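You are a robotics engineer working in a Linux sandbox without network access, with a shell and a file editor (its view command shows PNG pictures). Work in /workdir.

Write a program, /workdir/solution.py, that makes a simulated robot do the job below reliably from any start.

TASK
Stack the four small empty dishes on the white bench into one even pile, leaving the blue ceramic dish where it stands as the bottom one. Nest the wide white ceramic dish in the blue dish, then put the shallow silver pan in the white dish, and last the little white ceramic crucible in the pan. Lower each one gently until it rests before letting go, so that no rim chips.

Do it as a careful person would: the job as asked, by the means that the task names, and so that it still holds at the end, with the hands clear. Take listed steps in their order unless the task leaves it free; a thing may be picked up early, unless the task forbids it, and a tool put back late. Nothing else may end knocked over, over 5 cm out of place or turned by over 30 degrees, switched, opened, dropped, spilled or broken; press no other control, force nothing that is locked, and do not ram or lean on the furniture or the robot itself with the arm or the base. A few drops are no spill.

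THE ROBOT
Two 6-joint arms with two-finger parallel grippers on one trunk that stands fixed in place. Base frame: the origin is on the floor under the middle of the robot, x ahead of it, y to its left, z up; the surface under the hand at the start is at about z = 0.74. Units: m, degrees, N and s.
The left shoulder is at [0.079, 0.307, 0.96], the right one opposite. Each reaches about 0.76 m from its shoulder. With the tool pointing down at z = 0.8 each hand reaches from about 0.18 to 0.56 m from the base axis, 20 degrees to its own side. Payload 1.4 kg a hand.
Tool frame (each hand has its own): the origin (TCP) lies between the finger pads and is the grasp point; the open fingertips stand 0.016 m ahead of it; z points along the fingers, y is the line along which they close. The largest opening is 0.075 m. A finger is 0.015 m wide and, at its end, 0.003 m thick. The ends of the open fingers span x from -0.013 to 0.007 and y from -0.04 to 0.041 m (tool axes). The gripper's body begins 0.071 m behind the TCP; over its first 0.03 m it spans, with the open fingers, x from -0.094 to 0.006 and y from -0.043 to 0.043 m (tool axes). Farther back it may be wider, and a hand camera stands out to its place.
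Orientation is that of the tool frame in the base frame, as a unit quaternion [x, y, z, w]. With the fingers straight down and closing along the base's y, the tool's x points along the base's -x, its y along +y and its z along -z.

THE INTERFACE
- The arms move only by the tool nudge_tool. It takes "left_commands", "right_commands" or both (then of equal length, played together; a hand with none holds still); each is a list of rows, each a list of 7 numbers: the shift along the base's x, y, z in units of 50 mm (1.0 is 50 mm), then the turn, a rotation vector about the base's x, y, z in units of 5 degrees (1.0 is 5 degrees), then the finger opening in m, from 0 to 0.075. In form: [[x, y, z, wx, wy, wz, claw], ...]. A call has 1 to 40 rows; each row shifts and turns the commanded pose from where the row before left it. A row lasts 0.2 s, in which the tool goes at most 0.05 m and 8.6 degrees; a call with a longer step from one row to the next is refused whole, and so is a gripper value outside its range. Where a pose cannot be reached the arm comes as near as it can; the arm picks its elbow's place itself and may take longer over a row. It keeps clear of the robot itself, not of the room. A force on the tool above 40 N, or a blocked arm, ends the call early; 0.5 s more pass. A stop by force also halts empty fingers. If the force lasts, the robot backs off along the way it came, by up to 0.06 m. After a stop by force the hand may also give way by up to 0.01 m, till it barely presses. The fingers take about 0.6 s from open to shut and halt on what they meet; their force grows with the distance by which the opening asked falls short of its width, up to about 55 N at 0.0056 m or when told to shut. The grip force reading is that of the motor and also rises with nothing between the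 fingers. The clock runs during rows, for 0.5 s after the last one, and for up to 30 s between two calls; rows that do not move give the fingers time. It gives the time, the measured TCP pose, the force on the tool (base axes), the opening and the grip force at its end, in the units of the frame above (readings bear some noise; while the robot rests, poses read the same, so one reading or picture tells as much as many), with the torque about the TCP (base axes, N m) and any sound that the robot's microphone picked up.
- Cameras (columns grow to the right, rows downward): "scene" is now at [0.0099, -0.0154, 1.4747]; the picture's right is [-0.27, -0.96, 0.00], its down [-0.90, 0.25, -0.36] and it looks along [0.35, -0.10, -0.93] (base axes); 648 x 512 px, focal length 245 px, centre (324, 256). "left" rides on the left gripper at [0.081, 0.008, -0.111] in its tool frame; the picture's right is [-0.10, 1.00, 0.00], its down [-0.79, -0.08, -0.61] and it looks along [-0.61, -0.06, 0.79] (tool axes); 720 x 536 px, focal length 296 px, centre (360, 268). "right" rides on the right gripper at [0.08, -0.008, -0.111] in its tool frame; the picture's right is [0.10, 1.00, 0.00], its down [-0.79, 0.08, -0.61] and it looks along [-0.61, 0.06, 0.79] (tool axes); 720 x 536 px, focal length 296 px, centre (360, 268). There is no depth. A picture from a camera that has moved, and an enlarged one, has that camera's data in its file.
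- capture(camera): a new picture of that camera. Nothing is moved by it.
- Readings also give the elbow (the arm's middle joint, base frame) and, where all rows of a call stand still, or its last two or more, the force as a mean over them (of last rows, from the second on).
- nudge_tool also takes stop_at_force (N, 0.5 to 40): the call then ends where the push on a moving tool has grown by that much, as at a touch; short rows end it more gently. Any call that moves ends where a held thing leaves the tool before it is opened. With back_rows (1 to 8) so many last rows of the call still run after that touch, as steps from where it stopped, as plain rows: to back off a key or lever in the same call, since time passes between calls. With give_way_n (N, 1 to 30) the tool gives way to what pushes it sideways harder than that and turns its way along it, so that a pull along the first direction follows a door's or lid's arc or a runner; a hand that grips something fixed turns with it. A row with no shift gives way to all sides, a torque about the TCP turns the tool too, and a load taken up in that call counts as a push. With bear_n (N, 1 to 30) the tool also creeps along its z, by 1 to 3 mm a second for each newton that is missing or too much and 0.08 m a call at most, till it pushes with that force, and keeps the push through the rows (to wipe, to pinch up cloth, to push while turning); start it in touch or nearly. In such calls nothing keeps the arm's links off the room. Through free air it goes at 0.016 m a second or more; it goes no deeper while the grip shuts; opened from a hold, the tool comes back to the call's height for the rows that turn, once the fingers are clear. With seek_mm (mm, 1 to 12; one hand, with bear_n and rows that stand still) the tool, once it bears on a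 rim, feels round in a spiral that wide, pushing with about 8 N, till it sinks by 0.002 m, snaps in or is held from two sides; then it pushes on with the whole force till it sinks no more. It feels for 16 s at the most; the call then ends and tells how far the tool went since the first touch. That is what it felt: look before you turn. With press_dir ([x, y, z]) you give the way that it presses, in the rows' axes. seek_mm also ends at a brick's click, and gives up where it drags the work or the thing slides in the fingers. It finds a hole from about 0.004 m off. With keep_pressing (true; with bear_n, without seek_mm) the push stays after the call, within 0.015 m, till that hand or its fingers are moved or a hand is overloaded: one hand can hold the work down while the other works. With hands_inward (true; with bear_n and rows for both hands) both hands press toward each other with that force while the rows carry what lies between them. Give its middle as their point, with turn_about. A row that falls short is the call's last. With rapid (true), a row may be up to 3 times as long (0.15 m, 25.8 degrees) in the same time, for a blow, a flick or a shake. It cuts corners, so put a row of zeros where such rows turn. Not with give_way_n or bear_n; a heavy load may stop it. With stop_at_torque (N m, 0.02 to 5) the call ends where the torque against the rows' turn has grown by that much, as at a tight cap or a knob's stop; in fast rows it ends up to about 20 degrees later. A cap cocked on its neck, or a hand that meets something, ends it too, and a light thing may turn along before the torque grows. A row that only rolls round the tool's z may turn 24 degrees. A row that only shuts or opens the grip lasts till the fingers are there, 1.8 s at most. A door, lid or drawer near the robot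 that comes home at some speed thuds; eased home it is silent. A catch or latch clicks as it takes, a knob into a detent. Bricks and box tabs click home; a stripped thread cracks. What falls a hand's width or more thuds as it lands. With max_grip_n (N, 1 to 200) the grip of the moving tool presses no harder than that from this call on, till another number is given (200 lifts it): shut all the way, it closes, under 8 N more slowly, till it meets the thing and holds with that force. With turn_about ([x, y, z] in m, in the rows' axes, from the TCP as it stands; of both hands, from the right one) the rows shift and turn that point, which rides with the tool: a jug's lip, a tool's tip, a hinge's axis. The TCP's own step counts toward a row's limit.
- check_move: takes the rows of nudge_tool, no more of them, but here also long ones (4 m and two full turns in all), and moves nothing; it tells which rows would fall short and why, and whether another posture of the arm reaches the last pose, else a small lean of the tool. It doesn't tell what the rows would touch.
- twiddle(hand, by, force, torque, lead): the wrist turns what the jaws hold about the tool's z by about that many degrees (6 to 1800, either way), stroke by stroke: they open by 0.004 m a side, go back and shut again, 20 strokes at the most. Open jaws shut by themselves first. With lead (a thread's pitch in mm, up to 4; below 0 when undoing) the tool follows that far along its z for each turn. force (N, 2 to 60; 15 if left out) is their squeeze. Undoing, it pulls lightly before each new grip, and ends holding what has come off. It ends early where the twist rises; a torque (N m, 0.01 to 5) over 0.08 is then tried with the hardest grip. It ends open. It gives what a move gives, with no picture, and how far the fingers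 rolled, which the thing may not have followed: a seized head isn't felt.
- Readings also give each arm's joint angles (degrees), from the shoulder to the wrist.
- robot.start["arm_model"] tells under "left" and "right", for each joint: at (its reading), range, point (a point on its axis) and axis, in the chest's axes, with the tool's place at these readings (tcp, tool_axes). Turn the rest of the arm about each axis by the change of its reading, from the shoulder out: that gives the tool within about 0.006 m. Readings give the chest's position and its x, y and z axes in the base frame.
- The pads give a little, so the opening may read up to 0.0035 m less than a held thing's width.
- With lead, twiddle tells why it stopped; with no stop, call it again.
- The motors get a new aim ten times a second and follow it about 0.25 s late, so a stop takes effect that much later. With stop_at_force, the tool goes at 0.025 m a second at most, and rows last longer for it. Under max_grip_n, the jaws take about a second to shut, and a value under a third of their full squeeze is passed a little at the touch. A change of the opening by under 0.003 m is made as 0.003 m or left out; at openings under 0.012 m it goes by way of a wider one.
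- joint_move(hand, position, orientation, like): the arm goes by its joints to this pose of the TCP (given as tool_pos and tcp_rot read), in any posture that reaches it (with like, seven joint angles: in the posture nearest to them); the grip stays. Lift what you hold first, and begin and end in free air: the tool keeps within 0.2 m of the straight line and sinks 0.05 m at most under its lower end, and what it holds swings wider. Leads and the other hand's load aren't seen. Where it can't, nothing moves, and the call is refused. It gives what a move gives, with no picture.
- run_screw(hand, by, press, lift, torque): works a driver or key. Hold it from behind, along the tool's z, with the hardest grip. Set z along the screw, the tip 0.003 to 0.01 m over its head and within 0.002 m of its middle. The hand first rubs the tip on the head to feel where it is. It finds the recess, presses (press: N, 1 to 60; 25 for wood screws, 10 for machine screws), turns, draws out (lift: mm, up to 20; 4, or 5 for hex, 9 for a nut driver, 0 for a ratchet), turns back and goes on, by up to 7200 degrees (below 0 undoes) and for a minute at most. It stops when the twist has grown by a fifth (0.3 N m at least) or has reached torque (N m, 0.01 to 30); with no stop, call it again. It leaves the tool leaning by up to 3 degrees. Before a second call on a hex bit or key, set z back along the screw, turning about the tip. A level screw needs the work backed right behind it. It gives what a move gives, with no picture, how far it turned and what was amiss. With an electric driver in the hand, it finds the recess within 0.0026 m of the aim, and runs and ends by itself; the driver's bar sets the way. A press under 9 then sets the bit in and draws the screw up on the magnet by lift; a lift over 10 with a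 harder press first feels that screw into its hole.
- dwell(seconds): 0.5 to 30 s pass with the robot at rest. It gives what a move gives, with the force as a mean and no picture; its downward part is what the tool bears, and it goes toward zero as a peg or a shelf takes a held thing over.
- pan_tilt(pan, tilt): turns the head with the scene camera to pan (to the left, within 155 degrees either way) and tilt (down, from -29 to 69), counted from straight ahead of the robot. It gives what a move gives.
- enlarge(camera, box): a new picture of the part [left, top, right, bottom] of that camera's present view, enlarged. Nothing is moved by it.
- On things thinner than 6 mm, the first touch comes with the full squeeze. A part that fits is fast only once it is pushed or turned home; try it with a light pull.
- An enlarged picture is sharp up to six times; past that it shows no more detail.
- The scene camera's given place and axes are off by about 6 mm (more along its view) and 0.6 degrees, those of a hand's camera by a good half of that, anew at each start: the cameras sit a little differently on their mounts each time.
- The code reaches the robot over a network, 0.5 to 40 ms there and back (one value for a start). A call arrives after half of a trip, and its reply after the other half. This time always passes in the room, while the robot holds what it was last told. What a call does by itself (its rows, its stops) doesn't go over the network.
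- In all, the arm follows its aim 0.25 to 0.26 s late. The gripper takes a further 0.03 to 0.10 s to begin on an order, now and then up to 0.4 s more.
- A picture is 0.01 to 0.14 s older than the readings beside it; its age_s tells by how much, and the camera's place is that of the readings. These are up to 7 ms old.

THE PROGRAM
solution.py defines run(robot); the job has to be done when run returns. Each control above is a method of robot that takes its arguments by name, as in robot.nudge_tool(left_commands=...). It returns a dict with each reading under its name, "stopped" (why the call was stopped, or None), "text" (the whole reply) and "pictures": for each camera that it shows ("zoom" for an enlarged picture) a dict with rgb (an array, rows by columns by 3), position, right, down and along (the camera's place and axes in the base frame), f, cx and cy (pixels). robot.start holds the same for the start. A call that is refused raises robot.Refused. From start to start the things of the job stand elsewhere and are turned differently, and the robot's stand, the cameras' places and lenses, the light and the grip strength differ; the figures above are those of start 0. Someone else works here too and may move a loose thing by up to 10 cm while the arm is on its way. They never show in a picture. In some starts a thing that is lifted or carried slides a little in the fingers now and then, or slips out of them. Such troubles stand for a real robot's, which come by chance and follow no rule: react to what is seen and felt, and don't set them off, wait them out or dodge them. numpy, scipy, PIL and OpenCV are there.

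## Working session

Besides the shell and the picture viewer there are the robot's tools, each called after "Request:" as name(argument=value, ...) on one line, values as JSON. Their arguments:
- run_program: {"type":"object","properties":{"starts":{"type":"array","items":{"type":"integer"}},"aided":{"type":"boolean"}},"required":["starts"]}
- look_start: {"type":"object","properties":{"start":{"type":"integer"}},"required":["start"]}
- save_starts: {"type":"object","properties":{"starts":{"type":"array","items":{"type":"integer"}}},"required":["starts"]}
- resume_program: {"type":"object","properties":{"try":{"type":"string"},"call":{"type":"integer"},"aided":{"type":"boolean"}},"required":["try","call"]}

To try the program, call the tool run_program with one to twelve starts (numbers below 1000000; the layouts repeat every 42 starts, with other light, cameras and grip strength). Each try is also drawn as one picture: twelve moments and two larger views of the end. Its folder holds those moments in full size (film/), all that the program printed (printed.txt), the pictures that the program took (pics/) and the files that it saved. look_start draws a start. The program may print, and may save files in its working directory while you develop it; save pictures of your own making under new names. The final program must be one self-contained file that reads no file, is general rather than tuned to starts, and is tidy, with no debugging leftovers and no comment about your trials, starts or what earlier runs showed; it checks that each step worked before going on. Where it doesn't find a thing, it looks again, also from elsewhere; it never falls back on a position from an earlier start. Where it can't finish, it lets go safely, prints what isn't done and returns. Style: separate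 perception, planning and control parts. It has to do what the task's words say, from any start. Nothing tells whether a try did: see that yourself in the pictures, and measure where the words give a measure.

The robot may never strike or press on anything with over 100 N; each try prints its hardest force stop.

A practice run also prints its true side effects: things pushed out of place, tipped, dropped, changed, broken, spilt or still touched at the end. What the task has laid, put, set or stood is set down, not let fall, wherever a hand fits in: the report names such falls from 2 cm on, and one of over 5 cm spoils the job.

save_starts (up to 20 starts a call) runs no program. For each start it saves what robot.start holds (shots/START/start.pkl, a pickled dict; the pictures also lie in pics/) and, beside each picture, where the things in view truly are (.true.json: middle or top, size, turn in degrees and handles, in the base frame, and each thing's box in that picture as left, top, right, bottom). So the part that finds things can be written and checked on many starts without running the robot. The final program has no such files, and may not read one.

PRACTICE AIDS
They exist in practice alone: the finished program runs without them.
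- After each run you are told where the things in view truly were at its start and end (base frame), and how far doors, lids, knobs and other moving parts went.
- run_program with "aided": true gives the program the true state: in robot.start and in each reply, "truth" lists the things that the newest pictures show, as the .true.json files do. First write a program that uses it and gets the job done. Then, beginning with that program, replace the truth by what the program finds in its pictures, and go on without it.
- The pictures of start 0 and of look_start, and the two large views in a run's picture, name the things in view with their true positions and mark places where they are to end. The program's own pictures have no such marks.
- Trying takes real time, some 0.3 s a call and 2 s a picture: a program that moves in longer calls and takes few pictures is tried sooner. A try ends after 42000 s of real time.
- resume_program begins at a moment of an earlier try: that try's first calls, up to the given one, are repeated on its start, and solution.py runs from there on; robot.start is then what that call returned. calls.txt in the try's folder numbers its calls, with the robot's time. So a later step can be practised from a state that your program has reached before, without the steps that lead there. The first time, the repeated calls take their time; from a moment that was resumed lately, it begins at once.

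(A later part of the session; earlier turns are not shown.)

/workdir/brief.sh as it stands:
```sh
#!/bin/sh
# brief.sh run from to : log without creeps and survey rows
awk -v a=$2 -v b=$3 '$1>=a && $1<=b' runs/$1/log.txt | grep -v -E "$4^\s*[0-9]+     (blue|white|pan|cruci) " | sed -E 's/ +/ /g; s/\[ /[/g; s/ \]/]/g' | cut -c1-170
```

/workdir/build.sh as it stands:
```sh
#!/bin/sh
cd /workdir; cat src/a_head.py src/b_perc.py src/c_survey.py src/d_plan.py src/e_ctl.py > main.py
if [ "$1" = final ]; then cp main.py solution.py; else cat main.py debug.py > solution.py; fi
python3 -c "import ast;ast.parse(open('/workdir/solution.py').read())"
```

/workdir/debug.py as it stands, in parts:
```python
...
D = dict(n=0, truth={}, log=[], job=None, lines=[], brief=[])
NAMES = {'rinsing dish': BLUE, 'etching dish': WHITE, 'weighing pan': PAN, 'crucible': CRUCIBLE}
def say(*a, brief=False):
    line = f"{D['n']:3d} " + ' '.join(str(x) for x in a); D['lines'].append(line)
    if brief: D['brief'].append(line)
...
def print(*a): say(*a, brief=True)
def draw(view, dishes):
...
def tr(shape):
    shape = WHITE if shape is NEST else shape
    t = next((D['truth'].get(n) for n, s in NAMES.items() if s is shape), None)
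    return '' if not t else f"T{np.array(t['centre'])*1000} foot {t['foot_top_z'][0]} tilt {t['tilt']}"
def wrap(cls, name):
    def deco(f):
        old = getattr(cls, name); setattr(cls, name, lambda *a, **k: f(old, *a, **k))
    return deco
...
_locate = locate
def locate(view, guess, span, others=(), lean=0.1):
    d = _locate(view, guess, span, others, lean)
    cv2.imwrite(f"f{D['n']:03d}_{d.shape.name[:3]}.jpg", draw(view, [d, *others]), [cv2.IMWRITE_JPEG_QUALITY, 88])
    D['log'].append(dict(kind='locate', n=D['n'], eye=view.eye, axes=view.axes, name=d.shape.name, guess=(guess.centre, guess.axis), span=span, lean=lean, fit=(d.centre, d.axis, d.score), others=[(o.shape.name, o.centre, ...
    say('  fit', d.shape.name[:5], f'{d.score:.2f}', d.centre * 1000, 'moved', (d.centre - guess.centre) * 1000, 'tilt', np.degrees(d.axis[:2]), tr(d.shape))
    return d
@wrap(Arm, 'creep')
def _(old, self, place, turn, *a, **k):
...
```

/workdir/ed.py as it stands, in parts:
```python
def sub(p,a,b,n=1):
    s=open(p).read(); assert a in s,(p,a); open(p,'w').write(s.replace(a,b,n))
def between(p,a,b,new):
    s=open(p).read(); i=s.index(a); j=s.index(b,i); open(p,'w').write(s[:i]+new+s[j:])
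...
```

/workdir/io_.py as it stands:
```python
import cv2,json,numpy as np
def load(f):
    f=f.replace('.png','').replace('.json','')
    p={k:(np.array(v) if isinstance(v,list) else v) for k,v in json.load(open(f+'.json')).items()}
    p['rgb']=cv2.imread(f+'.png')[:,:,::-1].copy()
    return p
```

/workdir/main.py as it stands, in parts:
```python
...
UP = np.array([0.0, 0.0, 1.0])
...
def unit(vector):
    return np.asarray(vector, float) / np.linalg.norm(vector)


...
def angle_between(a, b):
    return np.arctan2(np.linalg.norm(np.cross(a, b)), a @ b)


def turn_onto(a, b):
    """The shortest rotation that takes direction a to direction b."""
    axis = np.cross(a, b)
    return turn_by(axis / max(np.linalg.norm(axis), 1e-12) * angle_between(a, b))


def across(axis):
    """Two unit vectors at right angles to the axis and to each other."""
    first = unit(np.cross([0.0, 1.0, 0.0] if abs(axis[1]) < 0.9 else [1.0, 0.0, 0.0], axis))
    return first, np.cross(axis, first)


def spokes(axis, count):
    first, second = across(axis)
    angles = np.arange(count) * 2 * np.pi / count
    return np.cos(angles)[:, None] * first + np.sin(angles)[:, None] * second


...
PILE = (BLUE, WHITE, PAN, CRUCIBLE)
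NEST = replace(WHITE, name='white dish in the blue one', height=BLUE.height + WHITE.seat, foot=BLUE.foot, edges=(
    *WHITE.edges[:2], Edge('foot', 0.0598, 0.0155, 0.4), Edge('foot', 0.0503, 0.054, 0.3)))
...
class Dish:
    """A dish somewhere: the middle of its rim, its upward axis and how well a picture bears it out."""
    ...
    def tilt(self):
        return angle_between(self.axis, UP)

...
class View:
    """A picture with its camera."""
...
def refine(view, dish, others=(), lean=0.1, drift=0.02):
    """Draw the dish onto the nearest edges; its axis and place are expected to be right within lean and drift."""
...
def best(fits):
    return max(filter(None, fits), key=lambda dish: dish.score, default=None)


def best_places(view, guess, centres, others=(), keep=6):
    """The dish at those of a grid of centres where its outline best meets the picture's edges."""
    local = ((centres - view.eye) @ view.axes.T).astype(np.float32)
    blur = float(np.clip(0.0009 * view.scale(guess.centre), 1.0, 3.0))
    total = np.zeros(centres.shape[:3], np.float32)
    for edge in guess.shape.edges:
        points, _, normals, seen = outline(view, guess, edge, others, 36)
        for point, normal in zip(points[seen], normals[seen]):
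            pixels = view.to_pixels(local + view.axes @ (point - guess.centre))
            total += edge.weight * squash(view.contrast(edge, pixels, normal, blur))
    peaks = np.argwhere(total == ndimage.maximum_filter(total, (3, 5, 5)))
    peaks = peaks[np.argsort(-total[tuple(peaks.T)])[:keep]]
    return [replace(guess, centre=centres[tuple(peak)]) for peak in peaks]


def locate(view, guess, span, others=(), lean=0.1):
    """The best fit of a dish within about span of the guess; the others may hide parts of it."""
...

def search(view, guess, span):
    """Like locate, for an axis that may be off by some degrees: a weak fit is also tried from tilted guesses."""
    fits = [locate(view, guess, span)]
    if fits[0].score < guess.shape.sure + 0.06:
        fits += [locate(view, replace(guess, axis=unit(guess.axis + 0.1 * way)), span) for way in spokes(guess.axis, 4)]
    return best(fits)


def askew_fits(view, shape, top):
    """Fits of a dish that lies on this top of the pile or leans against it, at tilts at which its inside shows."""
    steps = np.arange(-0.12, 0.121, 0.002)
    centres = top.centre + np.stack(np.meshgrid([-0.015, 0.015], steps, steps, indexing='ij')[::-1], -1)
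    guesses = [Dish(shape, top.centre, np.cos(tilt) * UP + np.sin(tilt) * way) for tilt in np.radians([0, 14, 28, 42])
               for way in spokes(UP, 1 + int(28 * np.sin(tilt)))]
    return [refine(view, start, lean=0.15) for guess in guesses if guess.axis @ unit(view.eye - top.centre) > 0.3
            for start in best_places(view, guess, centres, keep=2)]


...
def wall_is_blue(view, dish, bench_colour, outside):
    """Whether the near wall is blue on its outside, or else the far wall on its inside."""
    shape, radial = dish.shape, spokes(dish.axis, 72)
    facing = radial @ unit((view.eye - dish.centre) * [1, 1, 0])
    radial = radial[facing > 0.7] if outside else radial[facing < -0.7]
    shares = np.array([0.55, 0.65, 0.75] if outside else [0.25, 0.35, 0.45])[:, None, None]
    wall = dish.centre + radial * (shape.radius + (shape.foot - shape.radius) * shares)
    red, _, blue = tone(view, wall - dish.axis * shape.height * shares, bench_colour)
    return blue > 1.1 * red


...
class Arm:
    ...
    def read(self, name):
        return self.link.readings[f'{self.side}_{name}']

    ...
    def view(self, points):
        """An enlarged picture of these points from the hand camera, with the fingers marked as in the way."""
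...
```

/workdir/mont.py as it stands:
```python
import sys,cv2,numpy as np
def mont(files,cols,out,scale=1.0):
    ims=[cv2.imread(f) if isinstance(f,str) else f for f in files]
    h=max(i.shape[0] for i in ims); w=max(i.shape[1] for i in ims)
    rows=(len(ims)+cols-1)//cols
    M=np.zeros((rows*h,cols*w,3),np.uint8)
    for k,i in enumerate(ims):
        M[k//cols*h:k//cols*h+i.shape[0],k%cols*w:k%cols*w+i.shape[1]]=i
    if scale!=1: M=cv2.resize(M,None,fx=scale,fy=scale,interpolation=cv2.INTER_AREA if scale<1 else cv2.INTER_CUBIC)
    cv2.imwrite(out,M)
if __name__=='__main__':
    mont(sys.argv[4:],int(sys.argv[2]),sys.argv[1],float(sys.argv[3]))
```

```bash
cd /workdir && cat t9.py; cat ed.py; cat > t38.py <<'E'
import pickle,glob,sys,numpy as np
from t9 import *
np.set_printoptions(precision=1,suppress=True,linewidth=200)
R={}
for run in sorted(glob.glob('runs/0[23]*_start*')):
    try: log=pickle.load(open(run+'/log.pkl','rb'))
    except Exception: continue
    by={}
    for e in log:
        if e['kind']=='locate' and e['span'] in(.035,.036) and e['lean']==.1: by.setdefault((e['n'],e['name'],e['span']),[]).append(e)
    for (n,name,span),es in by.items():
        g=es[0]['guess']; e=max(es,key=lambda e:e['fit'][2]); c,a,s=e['fit']
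        if g[1][2]<.999 or s<.45: continue
        eye=e['eye']; cl=eye+turn_onto(a,UP)@(c-eye)
        R.setdefault((name,span),[]).append((run[5:],n,s,(c-g[0])[2]*1e3,(cl-g[0])[2]*1e3,np.degrees(angle_between(a,UP))))
for k,v in R.items():
    a=np.array([x[2:] for x in v]); print(k,len(a))
    for j,nm in((1,'raw'),(2,'lev'),(3,'tilt')): print('   ',nm,np.sort(a[:,j])[:5],np.sort(a[:,j])[-18 if k[0]=='crucible' else -5:])
E
python3 t38.py
```

```text
exec(open('main.py').read())
import sys,glob
from io_ import load
np.set_printoptions(precision=2,suppress=True,linewidth=200)
def views(run):
    for f in sorted(glob.glob(f'runs/{run}/pics/*_scene.png'))[1:]:
        n=int(f.split('/')[-1][:3])
        if glob.glob(f'runs/{run}/pics/{n+1:03d}_zoom.png') and glob.glob(f'runs/{run}/pics/{n+3:03d}_zoom.png'): yield n,View(load(f)),[View(load(f'runs/{run}/pics/{n+k:03d}_zoom')) for k in(1,2,3)]
if __name__=="__main__":
  for n,w,cs in list(views(sys.argv[1]))[int(sys.argv[2]):int(sys.argv[3])]:
    S=Survey.__new__(Survey); S.wide,S.close_ups=w,cs; S.grid=bench_grid(S.STEP); S.pile=[];S.loose={}
    m=S.grid[(np.abs(S.grid[..., 0] - 0.48) < 0.06) & (np.abs(S.grid[..., 1]) < 0.4)]; S.bench_colour=np.median(w.colours(m[None])[0],0)
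    print(n)
    for sh in(BLUE,WHITE):
        res=[]
        for k,v in enumerate(cs):
            for p in ring_peaks(v,sh):
                d=refine(v,p,lean=.02)
                if d.score>.35:
                    rings=np.concatenate([spokes(d.axis,24)*s for s in(.3,.6,.85)]); b=standing(BLUE,v.at_height(d.centre,BENCH+.055)); r=spokes(UP,72); near=r[r@unit((v.eye-b.centre)*[1,1,0])>.7]
                    print('  ',sh.name[:3],k,round(d.score,2),d.centre,np.array(tone(v,d.centre+sh.radius*rings,S.bench_colour)),'wall',np.array([tone(v,b.centre+near*(.0598-.0098*t)-UP*.04*t,S.bench_colour)[1] for t in(0,.25,.5,.75)]))
def sub(p,a,b,n=1):
    s=open(p).read(); assert a in s,(p,a); open(p,'w').write(s.replace(a,b,n))
def between(p,a,b,new):
    s=open(p).read(); i=s.index(a); j=s.index(b,i); open(p,'w').write(s[:i]+new+s[j:])
A,B,C,P,E=['/workdir/src/%s.py'%f for f in('a_head','b_perc','c_survey','d_plan','e_ctl')]
('blue dish', 0.035) 80
    raw [-12.3 -10.5  -7.3  -6.7  -6.6] [ 8.8  9.6  9.9 12.3 14.3]
    lev [-9.1 -8.7 -7.4 -7.1 -5.5] [ 7.2  8.   8.6 10.  15.3]
    tilt [0.2 0.2 0.2 0.2 0.2] [2.9 3.3 3.6 3.8 3.8]
('white dish in the blue one', 0.035) 136
    raw [-9.8 -8.5 -8.5 -8.3 -8.1] [11.5 11.7 12.6 13.7 14.1]
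    lev [-12.5 -12.2 -11.9 -11.1  -9.3] [ 9.3 10.  10.6 11.1 12. ]
    tilt [0.1 0.3 0.3 0.3 0.3] [ 4.4  4.5  4.8  6.7 11.8]
('white dish', 0.036) 75
    raw [-10.7 -10.2  -9.5  -8.4  -8.4] [ 9.9 10.8 13.9 15.6 16. ]
    lev [-8.8 -8.  -6.5 -3.7 -3.4] [ 4.3  4.8  5.8  6.1 13.6]
    tilt [0.5 0.7 0.7 0.8 1. ] [5.1 5.3 5.3 6.6 7. ]
('pan', 0.036) 72
    raw [-16.1 -11.8 -11.7 -11.5 -11.3] [10.9 11.  12.2 18.8 19.2]
    lev [-8.7 -8.  -8.  -7.6 -5.4] [4.2 5.3 8.4 8.8 9.8]
    tilt [0.2 0.3 0.4 0.6 0.7] [6.3 6.4 6.6 6.6 6.9]
('crucible', 0.036) 88
    raw [-14.1 -14.  -11.8 -11.7 -11.1] [11.6 12.6 14.  20.7 20.8 22.  22.4 22.7 22.8 24.9 26.4 29.  30.7 31.  31.1 31.7 32.1 53.3]
    lev [-6.1 -5.5 -5.  -4.9 -4.8] [ 6.7  7.3  8.2 72.7 73.5 73.8 74.7 74.8 75.2 75.7 76.  77.5 77.6 77.6 78.  78.7 78.7 87. ]
    tilt [0.7 0.7 0.8 0.8 0.9] [ 6.6  7.1  7.6 12.8 13.2 13.3 13.3 13.4 13.4 13.5 13.5 13.6 13.6 13.7 13.7 13.8 13.8 13.8]
('white dish in the blue one', 0.036) 5
    raw [-7.6 -6.3 -4.8 -3.9  3.5] [-7.6 -6.3 -4.8 -3.9  3.5]
    lev [-1.1 -0.6 -0.5 -0.2  2.3] [-1.1 -0.6 -0.5 -0.2  2.3]
    tilt [1.8 2.2 2.7 3.2 4.6] [1.8 2.2 2.7 3.2 4.6]
```

```bash
cd /workdir && cp -r src src_v2a && PYTHONPATH=/workdir python3 - <<'E'
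from ed import *
sub(B,"""    peaks = np.argwhere(total == ndimage.maximum_filter(total, (3, 5, 5)))
""","""    total *= np.abs(centres[..., 2] - guess.centre[2]) < 0.02
    peaks = np.argwhere(total == ndimage.maximum_filter(total, (3, 5, 5)))
""")
between(B,"def search(","def askew_fits(",'''def search(view, guess, span):
    """Like locate, for a camera that may be turned by some degrees: a weak fit is also tried from tilted guesses.

    However the camera is turned, it stays as high over the plane of the rim; a fit that denies this loses score.
    """
    def fit_from(axis):
        fit = locate(view, replace(guess, axis=unit(axis)), span)
        doubt = abs((view.eye - fit.centre) @ fit.axis - (view.eye - guess.centre) @ guess.axis)
        return replace(fit, score=fit.score - 5 * max(doubt - 0.025, 0))

    fit = fit_from(guess.axis)
    if fit.score > guess.shape.sure + 0.06:
        return fit
    return best([fit, *(fit_from(guess.axis + 0.1 * way) for way in spokes(guess.axis, 4))])


''')
sub(C,"""    facing = radial @ unit((view.eye - dish.centre) * [1, 1, 0])
    radial = radial[facing > 0.7] if outside else radial[facing < -0.7]
""","""    radial = radial[np.argsort(radial @ (dish.centre - view.eye) * (1 if outside else -1))[:18]]
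""")
E
./build.sh; cat > t39.py <<'E'
# replay wide hand searches
import pickle,glob,sys,os,numpy as np
from t9 import *
from multiprocessing import Pool
SH={s.name:s for s in(*PILE,NEST)}
def one(run):
    try: log=pickle.load(open(run+'/log.pkl','rb'))
    except Exception: return []
    ns=[e['n'] for e in log if e['kind']=='call' and e['name']=='enlarge']; fs=sorted(glob.glob(run+'/pics/*_zoom.png'))
    if len(ns)!=len(fs): return []
    F=dict(zip(ns,fs)); by={}; out=[]
    for e in log:
        if e['kind']=='locate' and e['span'] in(.035,.036) and e['lean']==.1 and e['n'] in F: by.setdefault((e['n'],e['name']),[]).append(e)
    for (n,name),es in by.items():
        e=es[0]; v=View(load(F[n])); v.eye,v.axes=e['eye'],e['axes']; v.blocked=np.unpackbits(e['blocked'])[:v.blocked.size].reshape(v.blocked.shape).astype(bool)
        old=max((x['fit'] for x in es),key=lambda f:f[2]); g=Dish(SH[name],*e['guess']); d=search(v,g,e['span'])
        out.append((np.linalg.norm(d.centre-old[0])>.003 or d.score<old[2]-.03,f'{run[5:]} {n} {name[:9]} old {old[2]:.2f} {(old[0]-g.centre)*1e3} new {d.score:.2f} {(d.centre-g.centre)*1e3} tilt {np.degrees(d.tilt()):.0f} guess {np.degrees(g.tilt()):.0f}'))
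    return out
if __name__=='__main__':
    np.set_printoptions(precision=0)
    res=sum(Pool(2).map(one,[r for r in sorted(glob.glob('runs/0*_start*')) if r[5:8] in sys.argv[1].split(',')],1),[])
    print(len(res)); [print(t) for b,t in res if b]
E
time OMP_NUM_THREADS=1 python3 t39.py 034,033,032,031,026,025
```

```text
328
032_start12 101 blue dish old 0.31 [-3.  0.  1.] new 0.47 [  5.   1. -13.] tilt 6 guess 0
032_start12 188 pan old 0.28 [ 30.  15. -18.] new 0.28 [22. 21. -3.] tilt 7 guess 0
032_start12 229 pan old 0.23 [  8.  17. -41.] new 0.22 [15. 19. 17.] tilt 42 guess 39
032_start29 97 blue dish old 0.41 [-2. -0. -2.] new 0.43 [ 1. -0. -4.] tilt 4 guess 0
032_start29 209 pan old 0.66 [ 16. -14. -18.] new 0.63 [ 16. -14. -18.] tilt 5 guess 3
033_start29 43 blue dish old 0.43 [-1.  1. -0.] new 0.45 [-2.  2.  2.] tilt 5 guess 0
034_start54 42 blue dish old 0.34 [-3. -0. -1.] new 0.47 [  2.   1. -10.] tilt 7 guess 0
034_start56 132 crucible old 0.61 [20. -8. 22.] new 0.57 [-4.  5. -7.] tilt 1 guess 0
034_start56 144 crucible old 0.62 [ 5.  9. 26.] new 0.56 [-5.  4. -7.] tilt 2 guess 0
034_start56 156 crucible old 0.64 [ 17. -30.  23.] new 0.58 [-5.  2. -7.] tilt 2 guess 0
034_start56 168 crucible old 0.63 [ 24. -29.  21.] new 0.53 [-4.  5. -7.] tilt 1 guess 0
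034_start56 180 crucible old 0.63 [-1.  2. 29.] new 0.56 [-5.  4. -7.] tilt 2 guess 0
034_start56 192 crucible old 0.63 [-4.  2. 31.] new 0.56 [-6.  3. -7.] tilt 2 guess 0
034_start56 202 crucible old 0.64 [ 14. -29.  25.] new 0.57 [-4.  4. -7.] tilt 1 guess 0
034_start56 212 crucible old 0.65 [-6.  4. 32.] new 0.44 [32.  8. 21.] tilt 4 guess 0
034_start56 222 crucible old 0.64 [ 21. -30.  22.] new 0.57 [-6.  3. -7.] tilt 2 guess 0
034_start56 234 crucible old 0.65 [-4.  5. 31.] new 0.58 [-4.  5. -7.] tilt 2 guess 0
034_start56 246 crucible old 0.64 [-4.  5. 31.] new 0.57 [-5.  4. -7.] tilt 2 guess 0
034_start56 257 crucible old 0.64 [-7.  4. 32.] new 0.56 [-6.  3. -7.] tilt 2 guess 0
034_start56 267 crucible old 0.64 [ 28. -29.  21.] new 0.56 [-4.  4. -7.] tilt 2 guess 0
034_start56 279 crucible old 0.64 [ 22. -28.  23.] new 0.55 [-5.  4. -7.] tilt 2 guess 0
034_start59 137 pan old 0.33 [-35.  -3. -18.] new 0.34 [-35.  -4. -23.] tilt 5 guess 0
034_start59 209 pan old 0.35 [-32.  -7. -28.] new 0.34 [-34.  -3. -20.] tilt 7 guess 0
034_start62 146 crucible old 0.62 [-35.  12.  53.] new 0.51 [ 16. -20.  -3.] tilt 7 guess 0
real	1m57.516s
user	3m45.155s
sys	0m1.698s
```

```bash
cd /workdir && ./brief.sh 034_start62 138 160 'creep|travel|'; grep -A4 SURVEY runs/034_start62/log.txt | grep cruci | tail -3; python3 mont.py v/a.png 2 0.8 runs/034_start62/f146_cru.jpg runs/034_start56/f212_cru.jpg
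```

```text
143 fit white 0.69 [560.8 -287.3 801.9] moved [-4.9 2.7 6.4] tilt [-0.6 -0.4] T[570. -287. 782.] foot 0.766 tilt 1
143 fit pan 0.57 [566.6 -289.7 783.8] moved [0.9 0.3 -0.2] tilt [0.2 0.4] T[572. -288. 778.] foot 0.77 tilt 1
143 fit cruci 0.42 [551.5 -312.9 806.7] moved [-15. -23.3 -5.8] tilt [0.3 0.1] T[400. 136. 760.] foot 0.74 tilt 0
143 SURVEY pile 3
143 PLAN crucible right 0.60 [-38. 0.] [0. 0.] 
146 fit cruci 0.50 [414.8 118. 777.] moved [16.2 -20.3 -3.] tilt [-0.4 6.9] T[400. 136. 760.] foot 0.74 tilt 0
146 fit cruci 0.62 [364. 149.8 833.3] moved [-34.6 11.6 53.3] tilt [11.1 6.9] T[400. 136. 760.] foot 0.74 tilt 0
146 fit cruci 0.62 [363.6 149.7 833.4] moved [-35. 11.4 53.4] tilt [11. 7.2] T[400. 136. 760.] foot 0.74 tilt 0
146 fit cruci 0.32 [369.8 111. 769.2] moved [-28.9 -27.3 -10.8] tilt [-3.9 -0.1] T[400. 136. 760.] foot 0.74 tilt 0
146 fit cruci 0.34 [395. 113. 746.7] moved [-3.6 -25.3 -33.3] tilt [4.1 -4.5] T[400. 136. 760.] foot 0.74 tilt 0
146 Looking again: a pose is out of reach of the right arm.
153 fit white 0.69 [561.9 -285.9 802.3] moved [-5.7 2.2 6.8] tilt [-0.8 -0.4] T[570. -287. 782.] foot 0.766 tilt 1
153 fit pan 0.57 [566.7 -287.5 785.5] moved [-0.4 1.2 1.5] tilt [0.3 0.6] T[572. -288. 778.] foot 0.77 tilt 1
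153 fit cruci 0.46 [542.2 -310.1 804.8] moved [-25.7 -22.1 -7.7] tilt [-0.1 0.5] T[400. 136. 760.] foot 0.74 tilt 0
153 SURVEY pile 3
153 PLAN crucible right 0.60 [-38. 0.] [0. 0.] 
156 fit cruci 0.47 [419.8 118.1 774.8] moved [19.7 -22.2 -5.2] tilt [-1.6 5.8] T[400. 136. 760.] foot 0.74 tilt 0
156 fit cruci 0.50 [414.8 118. 777.4] moved [14.8 -22.2 -2.6] tilt [-0.4 7.] T[400. 136. 760.] foot 0.74 tilt 0
156 fit cruci 0.50 [414.9 118.1 777.3] moved [14.8 -22.2 -2.7] tilt [-0.5 7.] T[400. 136. 760.] foot 0.74 tilt 0
156 fit cruci 0.31 [368.3 112.7 771.] moved [-31.8 -27.6 -9.] tilt [-4.6 1.] T[400. 136. 760.] foot 0.74 tilt 0
156 fit cruci 0.35 [406.6 114.5 736.8] moved [6.5 -25.8 -43.2] tilt [6.7 -4.9] T[400. 136. 760.] foot 0.74 tilt 0
159 fit cruci 0.58 [409.4 125.9 782.2] moved [-4.9 -0.2 2.2] tilt [0.9 -0.] T[400. 136. 760.] foot 0.74 tilt 0
143     cruci 0.67 [398.6 138.3 780. ] 0.0 T[400. 136. 760.] foot 0.74 tilt 0
153     cruci 0.67 [400.  140.3 780. ] 0.0 T[400. 136. 760.] foot 0.74 tilt 0
192     cruci 0.67 [ 567.8 -290.3  812.5] 0.0 T[ 571. -288.  795.] foot 0.775 tilt 1
```

View /workdir/v/a.png

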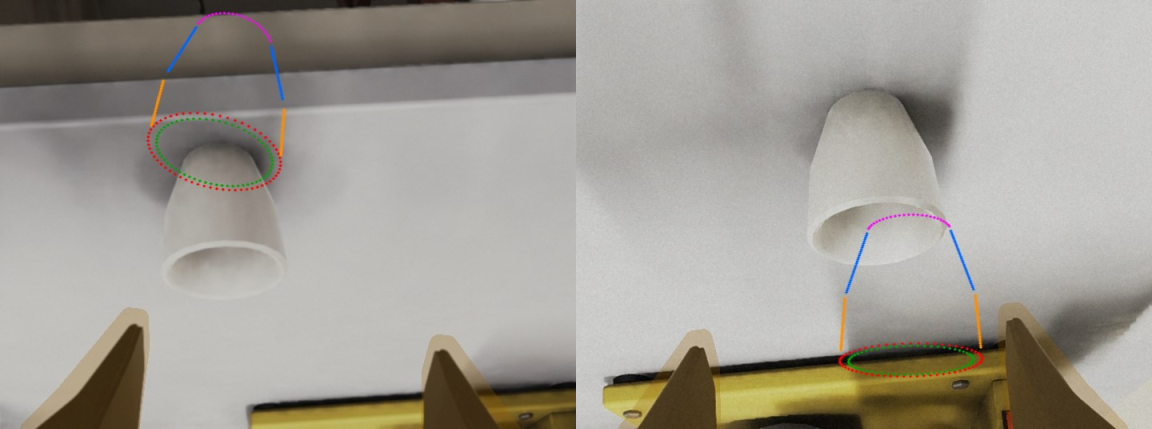

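```bash
cd /workdir && PYTHONPATH=/workdir python3 - <<'E'
from ed import *
between(B,"def locate(","def askew_fits(",'''def fits_near(view, guess, span, others=(), lean=0.1):
    """Fits of a dish within about span of the guess; the others may hide parts of it."""
    sight = unit(guess.centre - view.eye)
    first, second = across(sight)
    grid = np.arange(-span, span + 1e-6, 0.0015)
    depths = np.linspace(-span, span, 2 * int(span / 0.005) + 3)
    centres = guess.centre + depths[:, None, None, None] * sight + grid[:, None, None] * first + grid[:, None] * second
    return [refine(view, start, others, lean) for start in (guess, *best_places(view, guess, centres, others))]


def locate(view, guess, span, others=(), lean=0.1):
    """The best of the fits near the guess, with a preference for the nearer ones."""
    return max(fits_near(view, guess, span, others, lean),
               key=lambda dish: dish.score - 0.04 * (np.linalg.norm(dish.centre - guess.centre) / span) ** 2)


def search(view, guess, span):
    """Like locate, for a camera that may be turned by some degrees: a weak fit is also tried from tilted guesses.

    However the camera is turned, it stays as high over the plane of the rim; a fit that denies this loses score.
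    """
    def rated(fit):
        doubt = abs((view.eye - fit.centre) @ fit.axis - (view.eye - guess.centre) @ guess.axis)
        return replace(fit, score=fit.score - 5 * max(doubt - 0.025, 0))

    fits = fits_near(view, guess, span)
    if best(map(rated, fits)).score < guess.shape.sure + 0.06:
        for way in spokes(guess.axis, 4):
            fits += fits_near(view, replace(guess, axis=unit(guess.axis + 0.1 * way)), span)
    return best(map(rated, fits))


''')
# debug: log searches as before
s=open('/workdir/debug.py').read()
if '_search' not in s:
    s=s.replace("@wrap(Arm, 'creep')","""_search = search
def search(view, guess, span):
    d = _search(view, guess, span); others = (); lean = .1
    cv2.imwrite(f"f{D['n']:03d}_{d.shape.name[:3]}.jpg", draw(view, [d]), [cv2.IMWRITE_JPEG_QUALITY, 88])
    D['log'].append(dict(kind='locate', n=D['n'], eye=view.eye, axes=view.axes, name=d.shape.name, guess=(guess.centre, guess.axis), span=span, lean=lean, fit=(d.centre, d.axis, d.score), others=[], truth={n: D['truth'].get(n) for n in NAMES}, f=view.focal, middle=view.middle, blocked=np.packbits(view.blocked)))
    say('  srch', d.shape.name[:5], f'{d.score:.2f}', d.centre * 1000, 'moved', (d.centre - guess.centre) * 1000, 'tilt', np.degrees(d.axis[:2]), tr(d.shape))
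    return d
@wrap(Arm, 'creep')""",1)
    open('/workdir/debug.py','w').write(s)
E
./build.sh; time OMP_NUM_THREADS=1 python3 t39.py 034,033,032,031,026,025,024 | grep -v "start56.*new 0.5.* -7.\]"
```

```text
402
024_start31 40 blue dish old 0.44 [-0. -2. -3.] new 0.45 [ 2. -2. -6.] tilt 5 guess 0
024_start37 42 blue dish old 0.45 [-3. -1. -2.] new 0.50 [  1.   2. -12.] tilt 7 guess 0
024_start39 43 blue dish old 0.33 [-10.   2. -17.] new 0.46 [-0.  1. -5.] tilt 3 guess 0
032_start12 101 blue dish old 0.31 [-3.  0.  1.] new 0.47 [  5.   1. -13.] tilt 6 guess 0
032_start12 188 pan old 0.28 [ 30.  15. -18.] new 0.28 [22. 21. -3.] tilt 7 guess 0
032_start12 229 pan old 0.23 [  8.  17. -41.] new 0.22 [15. 18. 20.] tilt 42 guess 39
032_start29 97 blue dish old 0.41 [-2. -0. -2.] new 0.43 [ 1. -0. -4.] tilt 4 guess 0
032_start29 209 pan old 0.66 [ 16. -14. -18.] new 0.63 [ 16. -14. -18.] tilt 5 guess 3
033_start29 43 blue dish old 0.43 [-1.  1. -0.] new 0.45 [-2.  2.  2.] tilt 5 guess 0
033_start29 88 pan old 0.12 [-41.   7.  12.] new 0.12 [-39.  40.  11.] tilt 6 guess 0
033_start29 98 pan old 0.16 [-39. -22.   4.] new 0.16 [-39. -28.   3.] tilt 6 guess 0
034_start54 42 blue dish old 0.34 [-3. -0. -1.] new 0.47 [  2.   1. -10.] tilt 7 guess 0
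034_start56 212 crucible old 0.65 [-6.  4. 32.] new 0.50 [59.  9. 12.] tilt 7 guess 0
034_start59 137 pan old 0.33 [-35.  -3. -18.] new 0.34 [-35.  -4. -23.] tilt 5 guess 0
034_start59 209 pan old 0.35 [-32.  -7. -28.] new 0.34 [-34.  -3. -20.] tilt 7 guess 0
034_start62 146 crucible old 0.62 [-35.  12.  53.] new 0.51 [ 16. -20.  -3.] tilt 7 guess 0
real	2m18.805s
user	4m25.732s
sys	0m2.116s
```

```bash
cd /workdir && cat > t40.py <<'E'
# last approach step before closing: how far the hand overshoots, by dish
import glob,re,numpy as np
np.set_printoptions(precision=1,suppress=True,linewidth=200)
R={'white':[],'pan':[]}
for f in sorted(glob.glob('runs/0[23]*/log.txt')):
    L=open(f).read().split('\n'); name=None
    for i,l in enumerate(L):
        if 'PLAN' in l: name=l.split()[2]
        if 'creep' in l and ('fingers (0.0, 7)' in L[i+1] or 'force on the tool' in L[i+1]) and name in R:
            e=np.array(re.search(r'err \[([^\]]*)\]',l).group(1).split(),float); R[name].append(e)
for k,v in R.items():
    v=np.array(v); print(k,len(v),'mean',v.mean(0),'sd',v.std(0),np.sort(v[:,2])[:10],np.sort(v[:,2])[-5:])
E
python3 t40.py; grep -h "fingers (0.0, 7)" runs/0[23]*/log.txt | awk '{print $5}' | sort -n | uniq -c | awk '{printf "%s:%s ",$2,$1}'
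```

```text
white 109 mean [0.1 0.1 0. ] sd [1.2 1.2 1.3] [-3.3 -2.8 -2.7 -2.6 -2.3 -2.3 -2.3 -2.1 -1.8 -1.8] [2.4 2.6 2.9 3.4 3.7]
pan 93 mean [ 0.6 -0.2  0.4] sd [1.3 0.9 1.3] [-3.3 -3.3 -2.9 -2.  -1.9 -1.5 -1.5 -1.2 -1.2 -1.2] [2.7 2.8 3.  3.1 3.3]
0.0015:4 0.0016:11 0.0017:18 0.0018:22 0.0019:2 0.0023:19 0.0024:13 0.0025:10 0.0026:3 0.0027:2 0.0028:3 0.0029:4 0.003:5 0.0031:1 0.0032:2 0.0033:1 0.0034:3 0.0036:3 0.0037:1 0.0038:5 0.0039:4 0.004:5 0.0041:4 0.0042:10 0.0043:7 0.0044:5 0.0045:2 0.0046:7 0.0047:5 0.0048:6 0.005:6 0.0051:2 0.0052:2 0.0053:2 0.0054:1 0.037:1 0.0371:1 0.0372:3 0.0374:8 0.0375:1 0.0376:4 0.0377:5 0.0378:3 0.0379:1 0.038:1 0.0381:2 0.0382:1 0.0384:2 0.0385:5 0.0387:2 0.0389:2 0.039:1 0.0392:1 0.0393:7 0.0394:5 0.0395:4 0.0396:4 0.0397:6 0.0398:2 0.0399:5 0.04:9 0.0401:1 0.0403:6 
```

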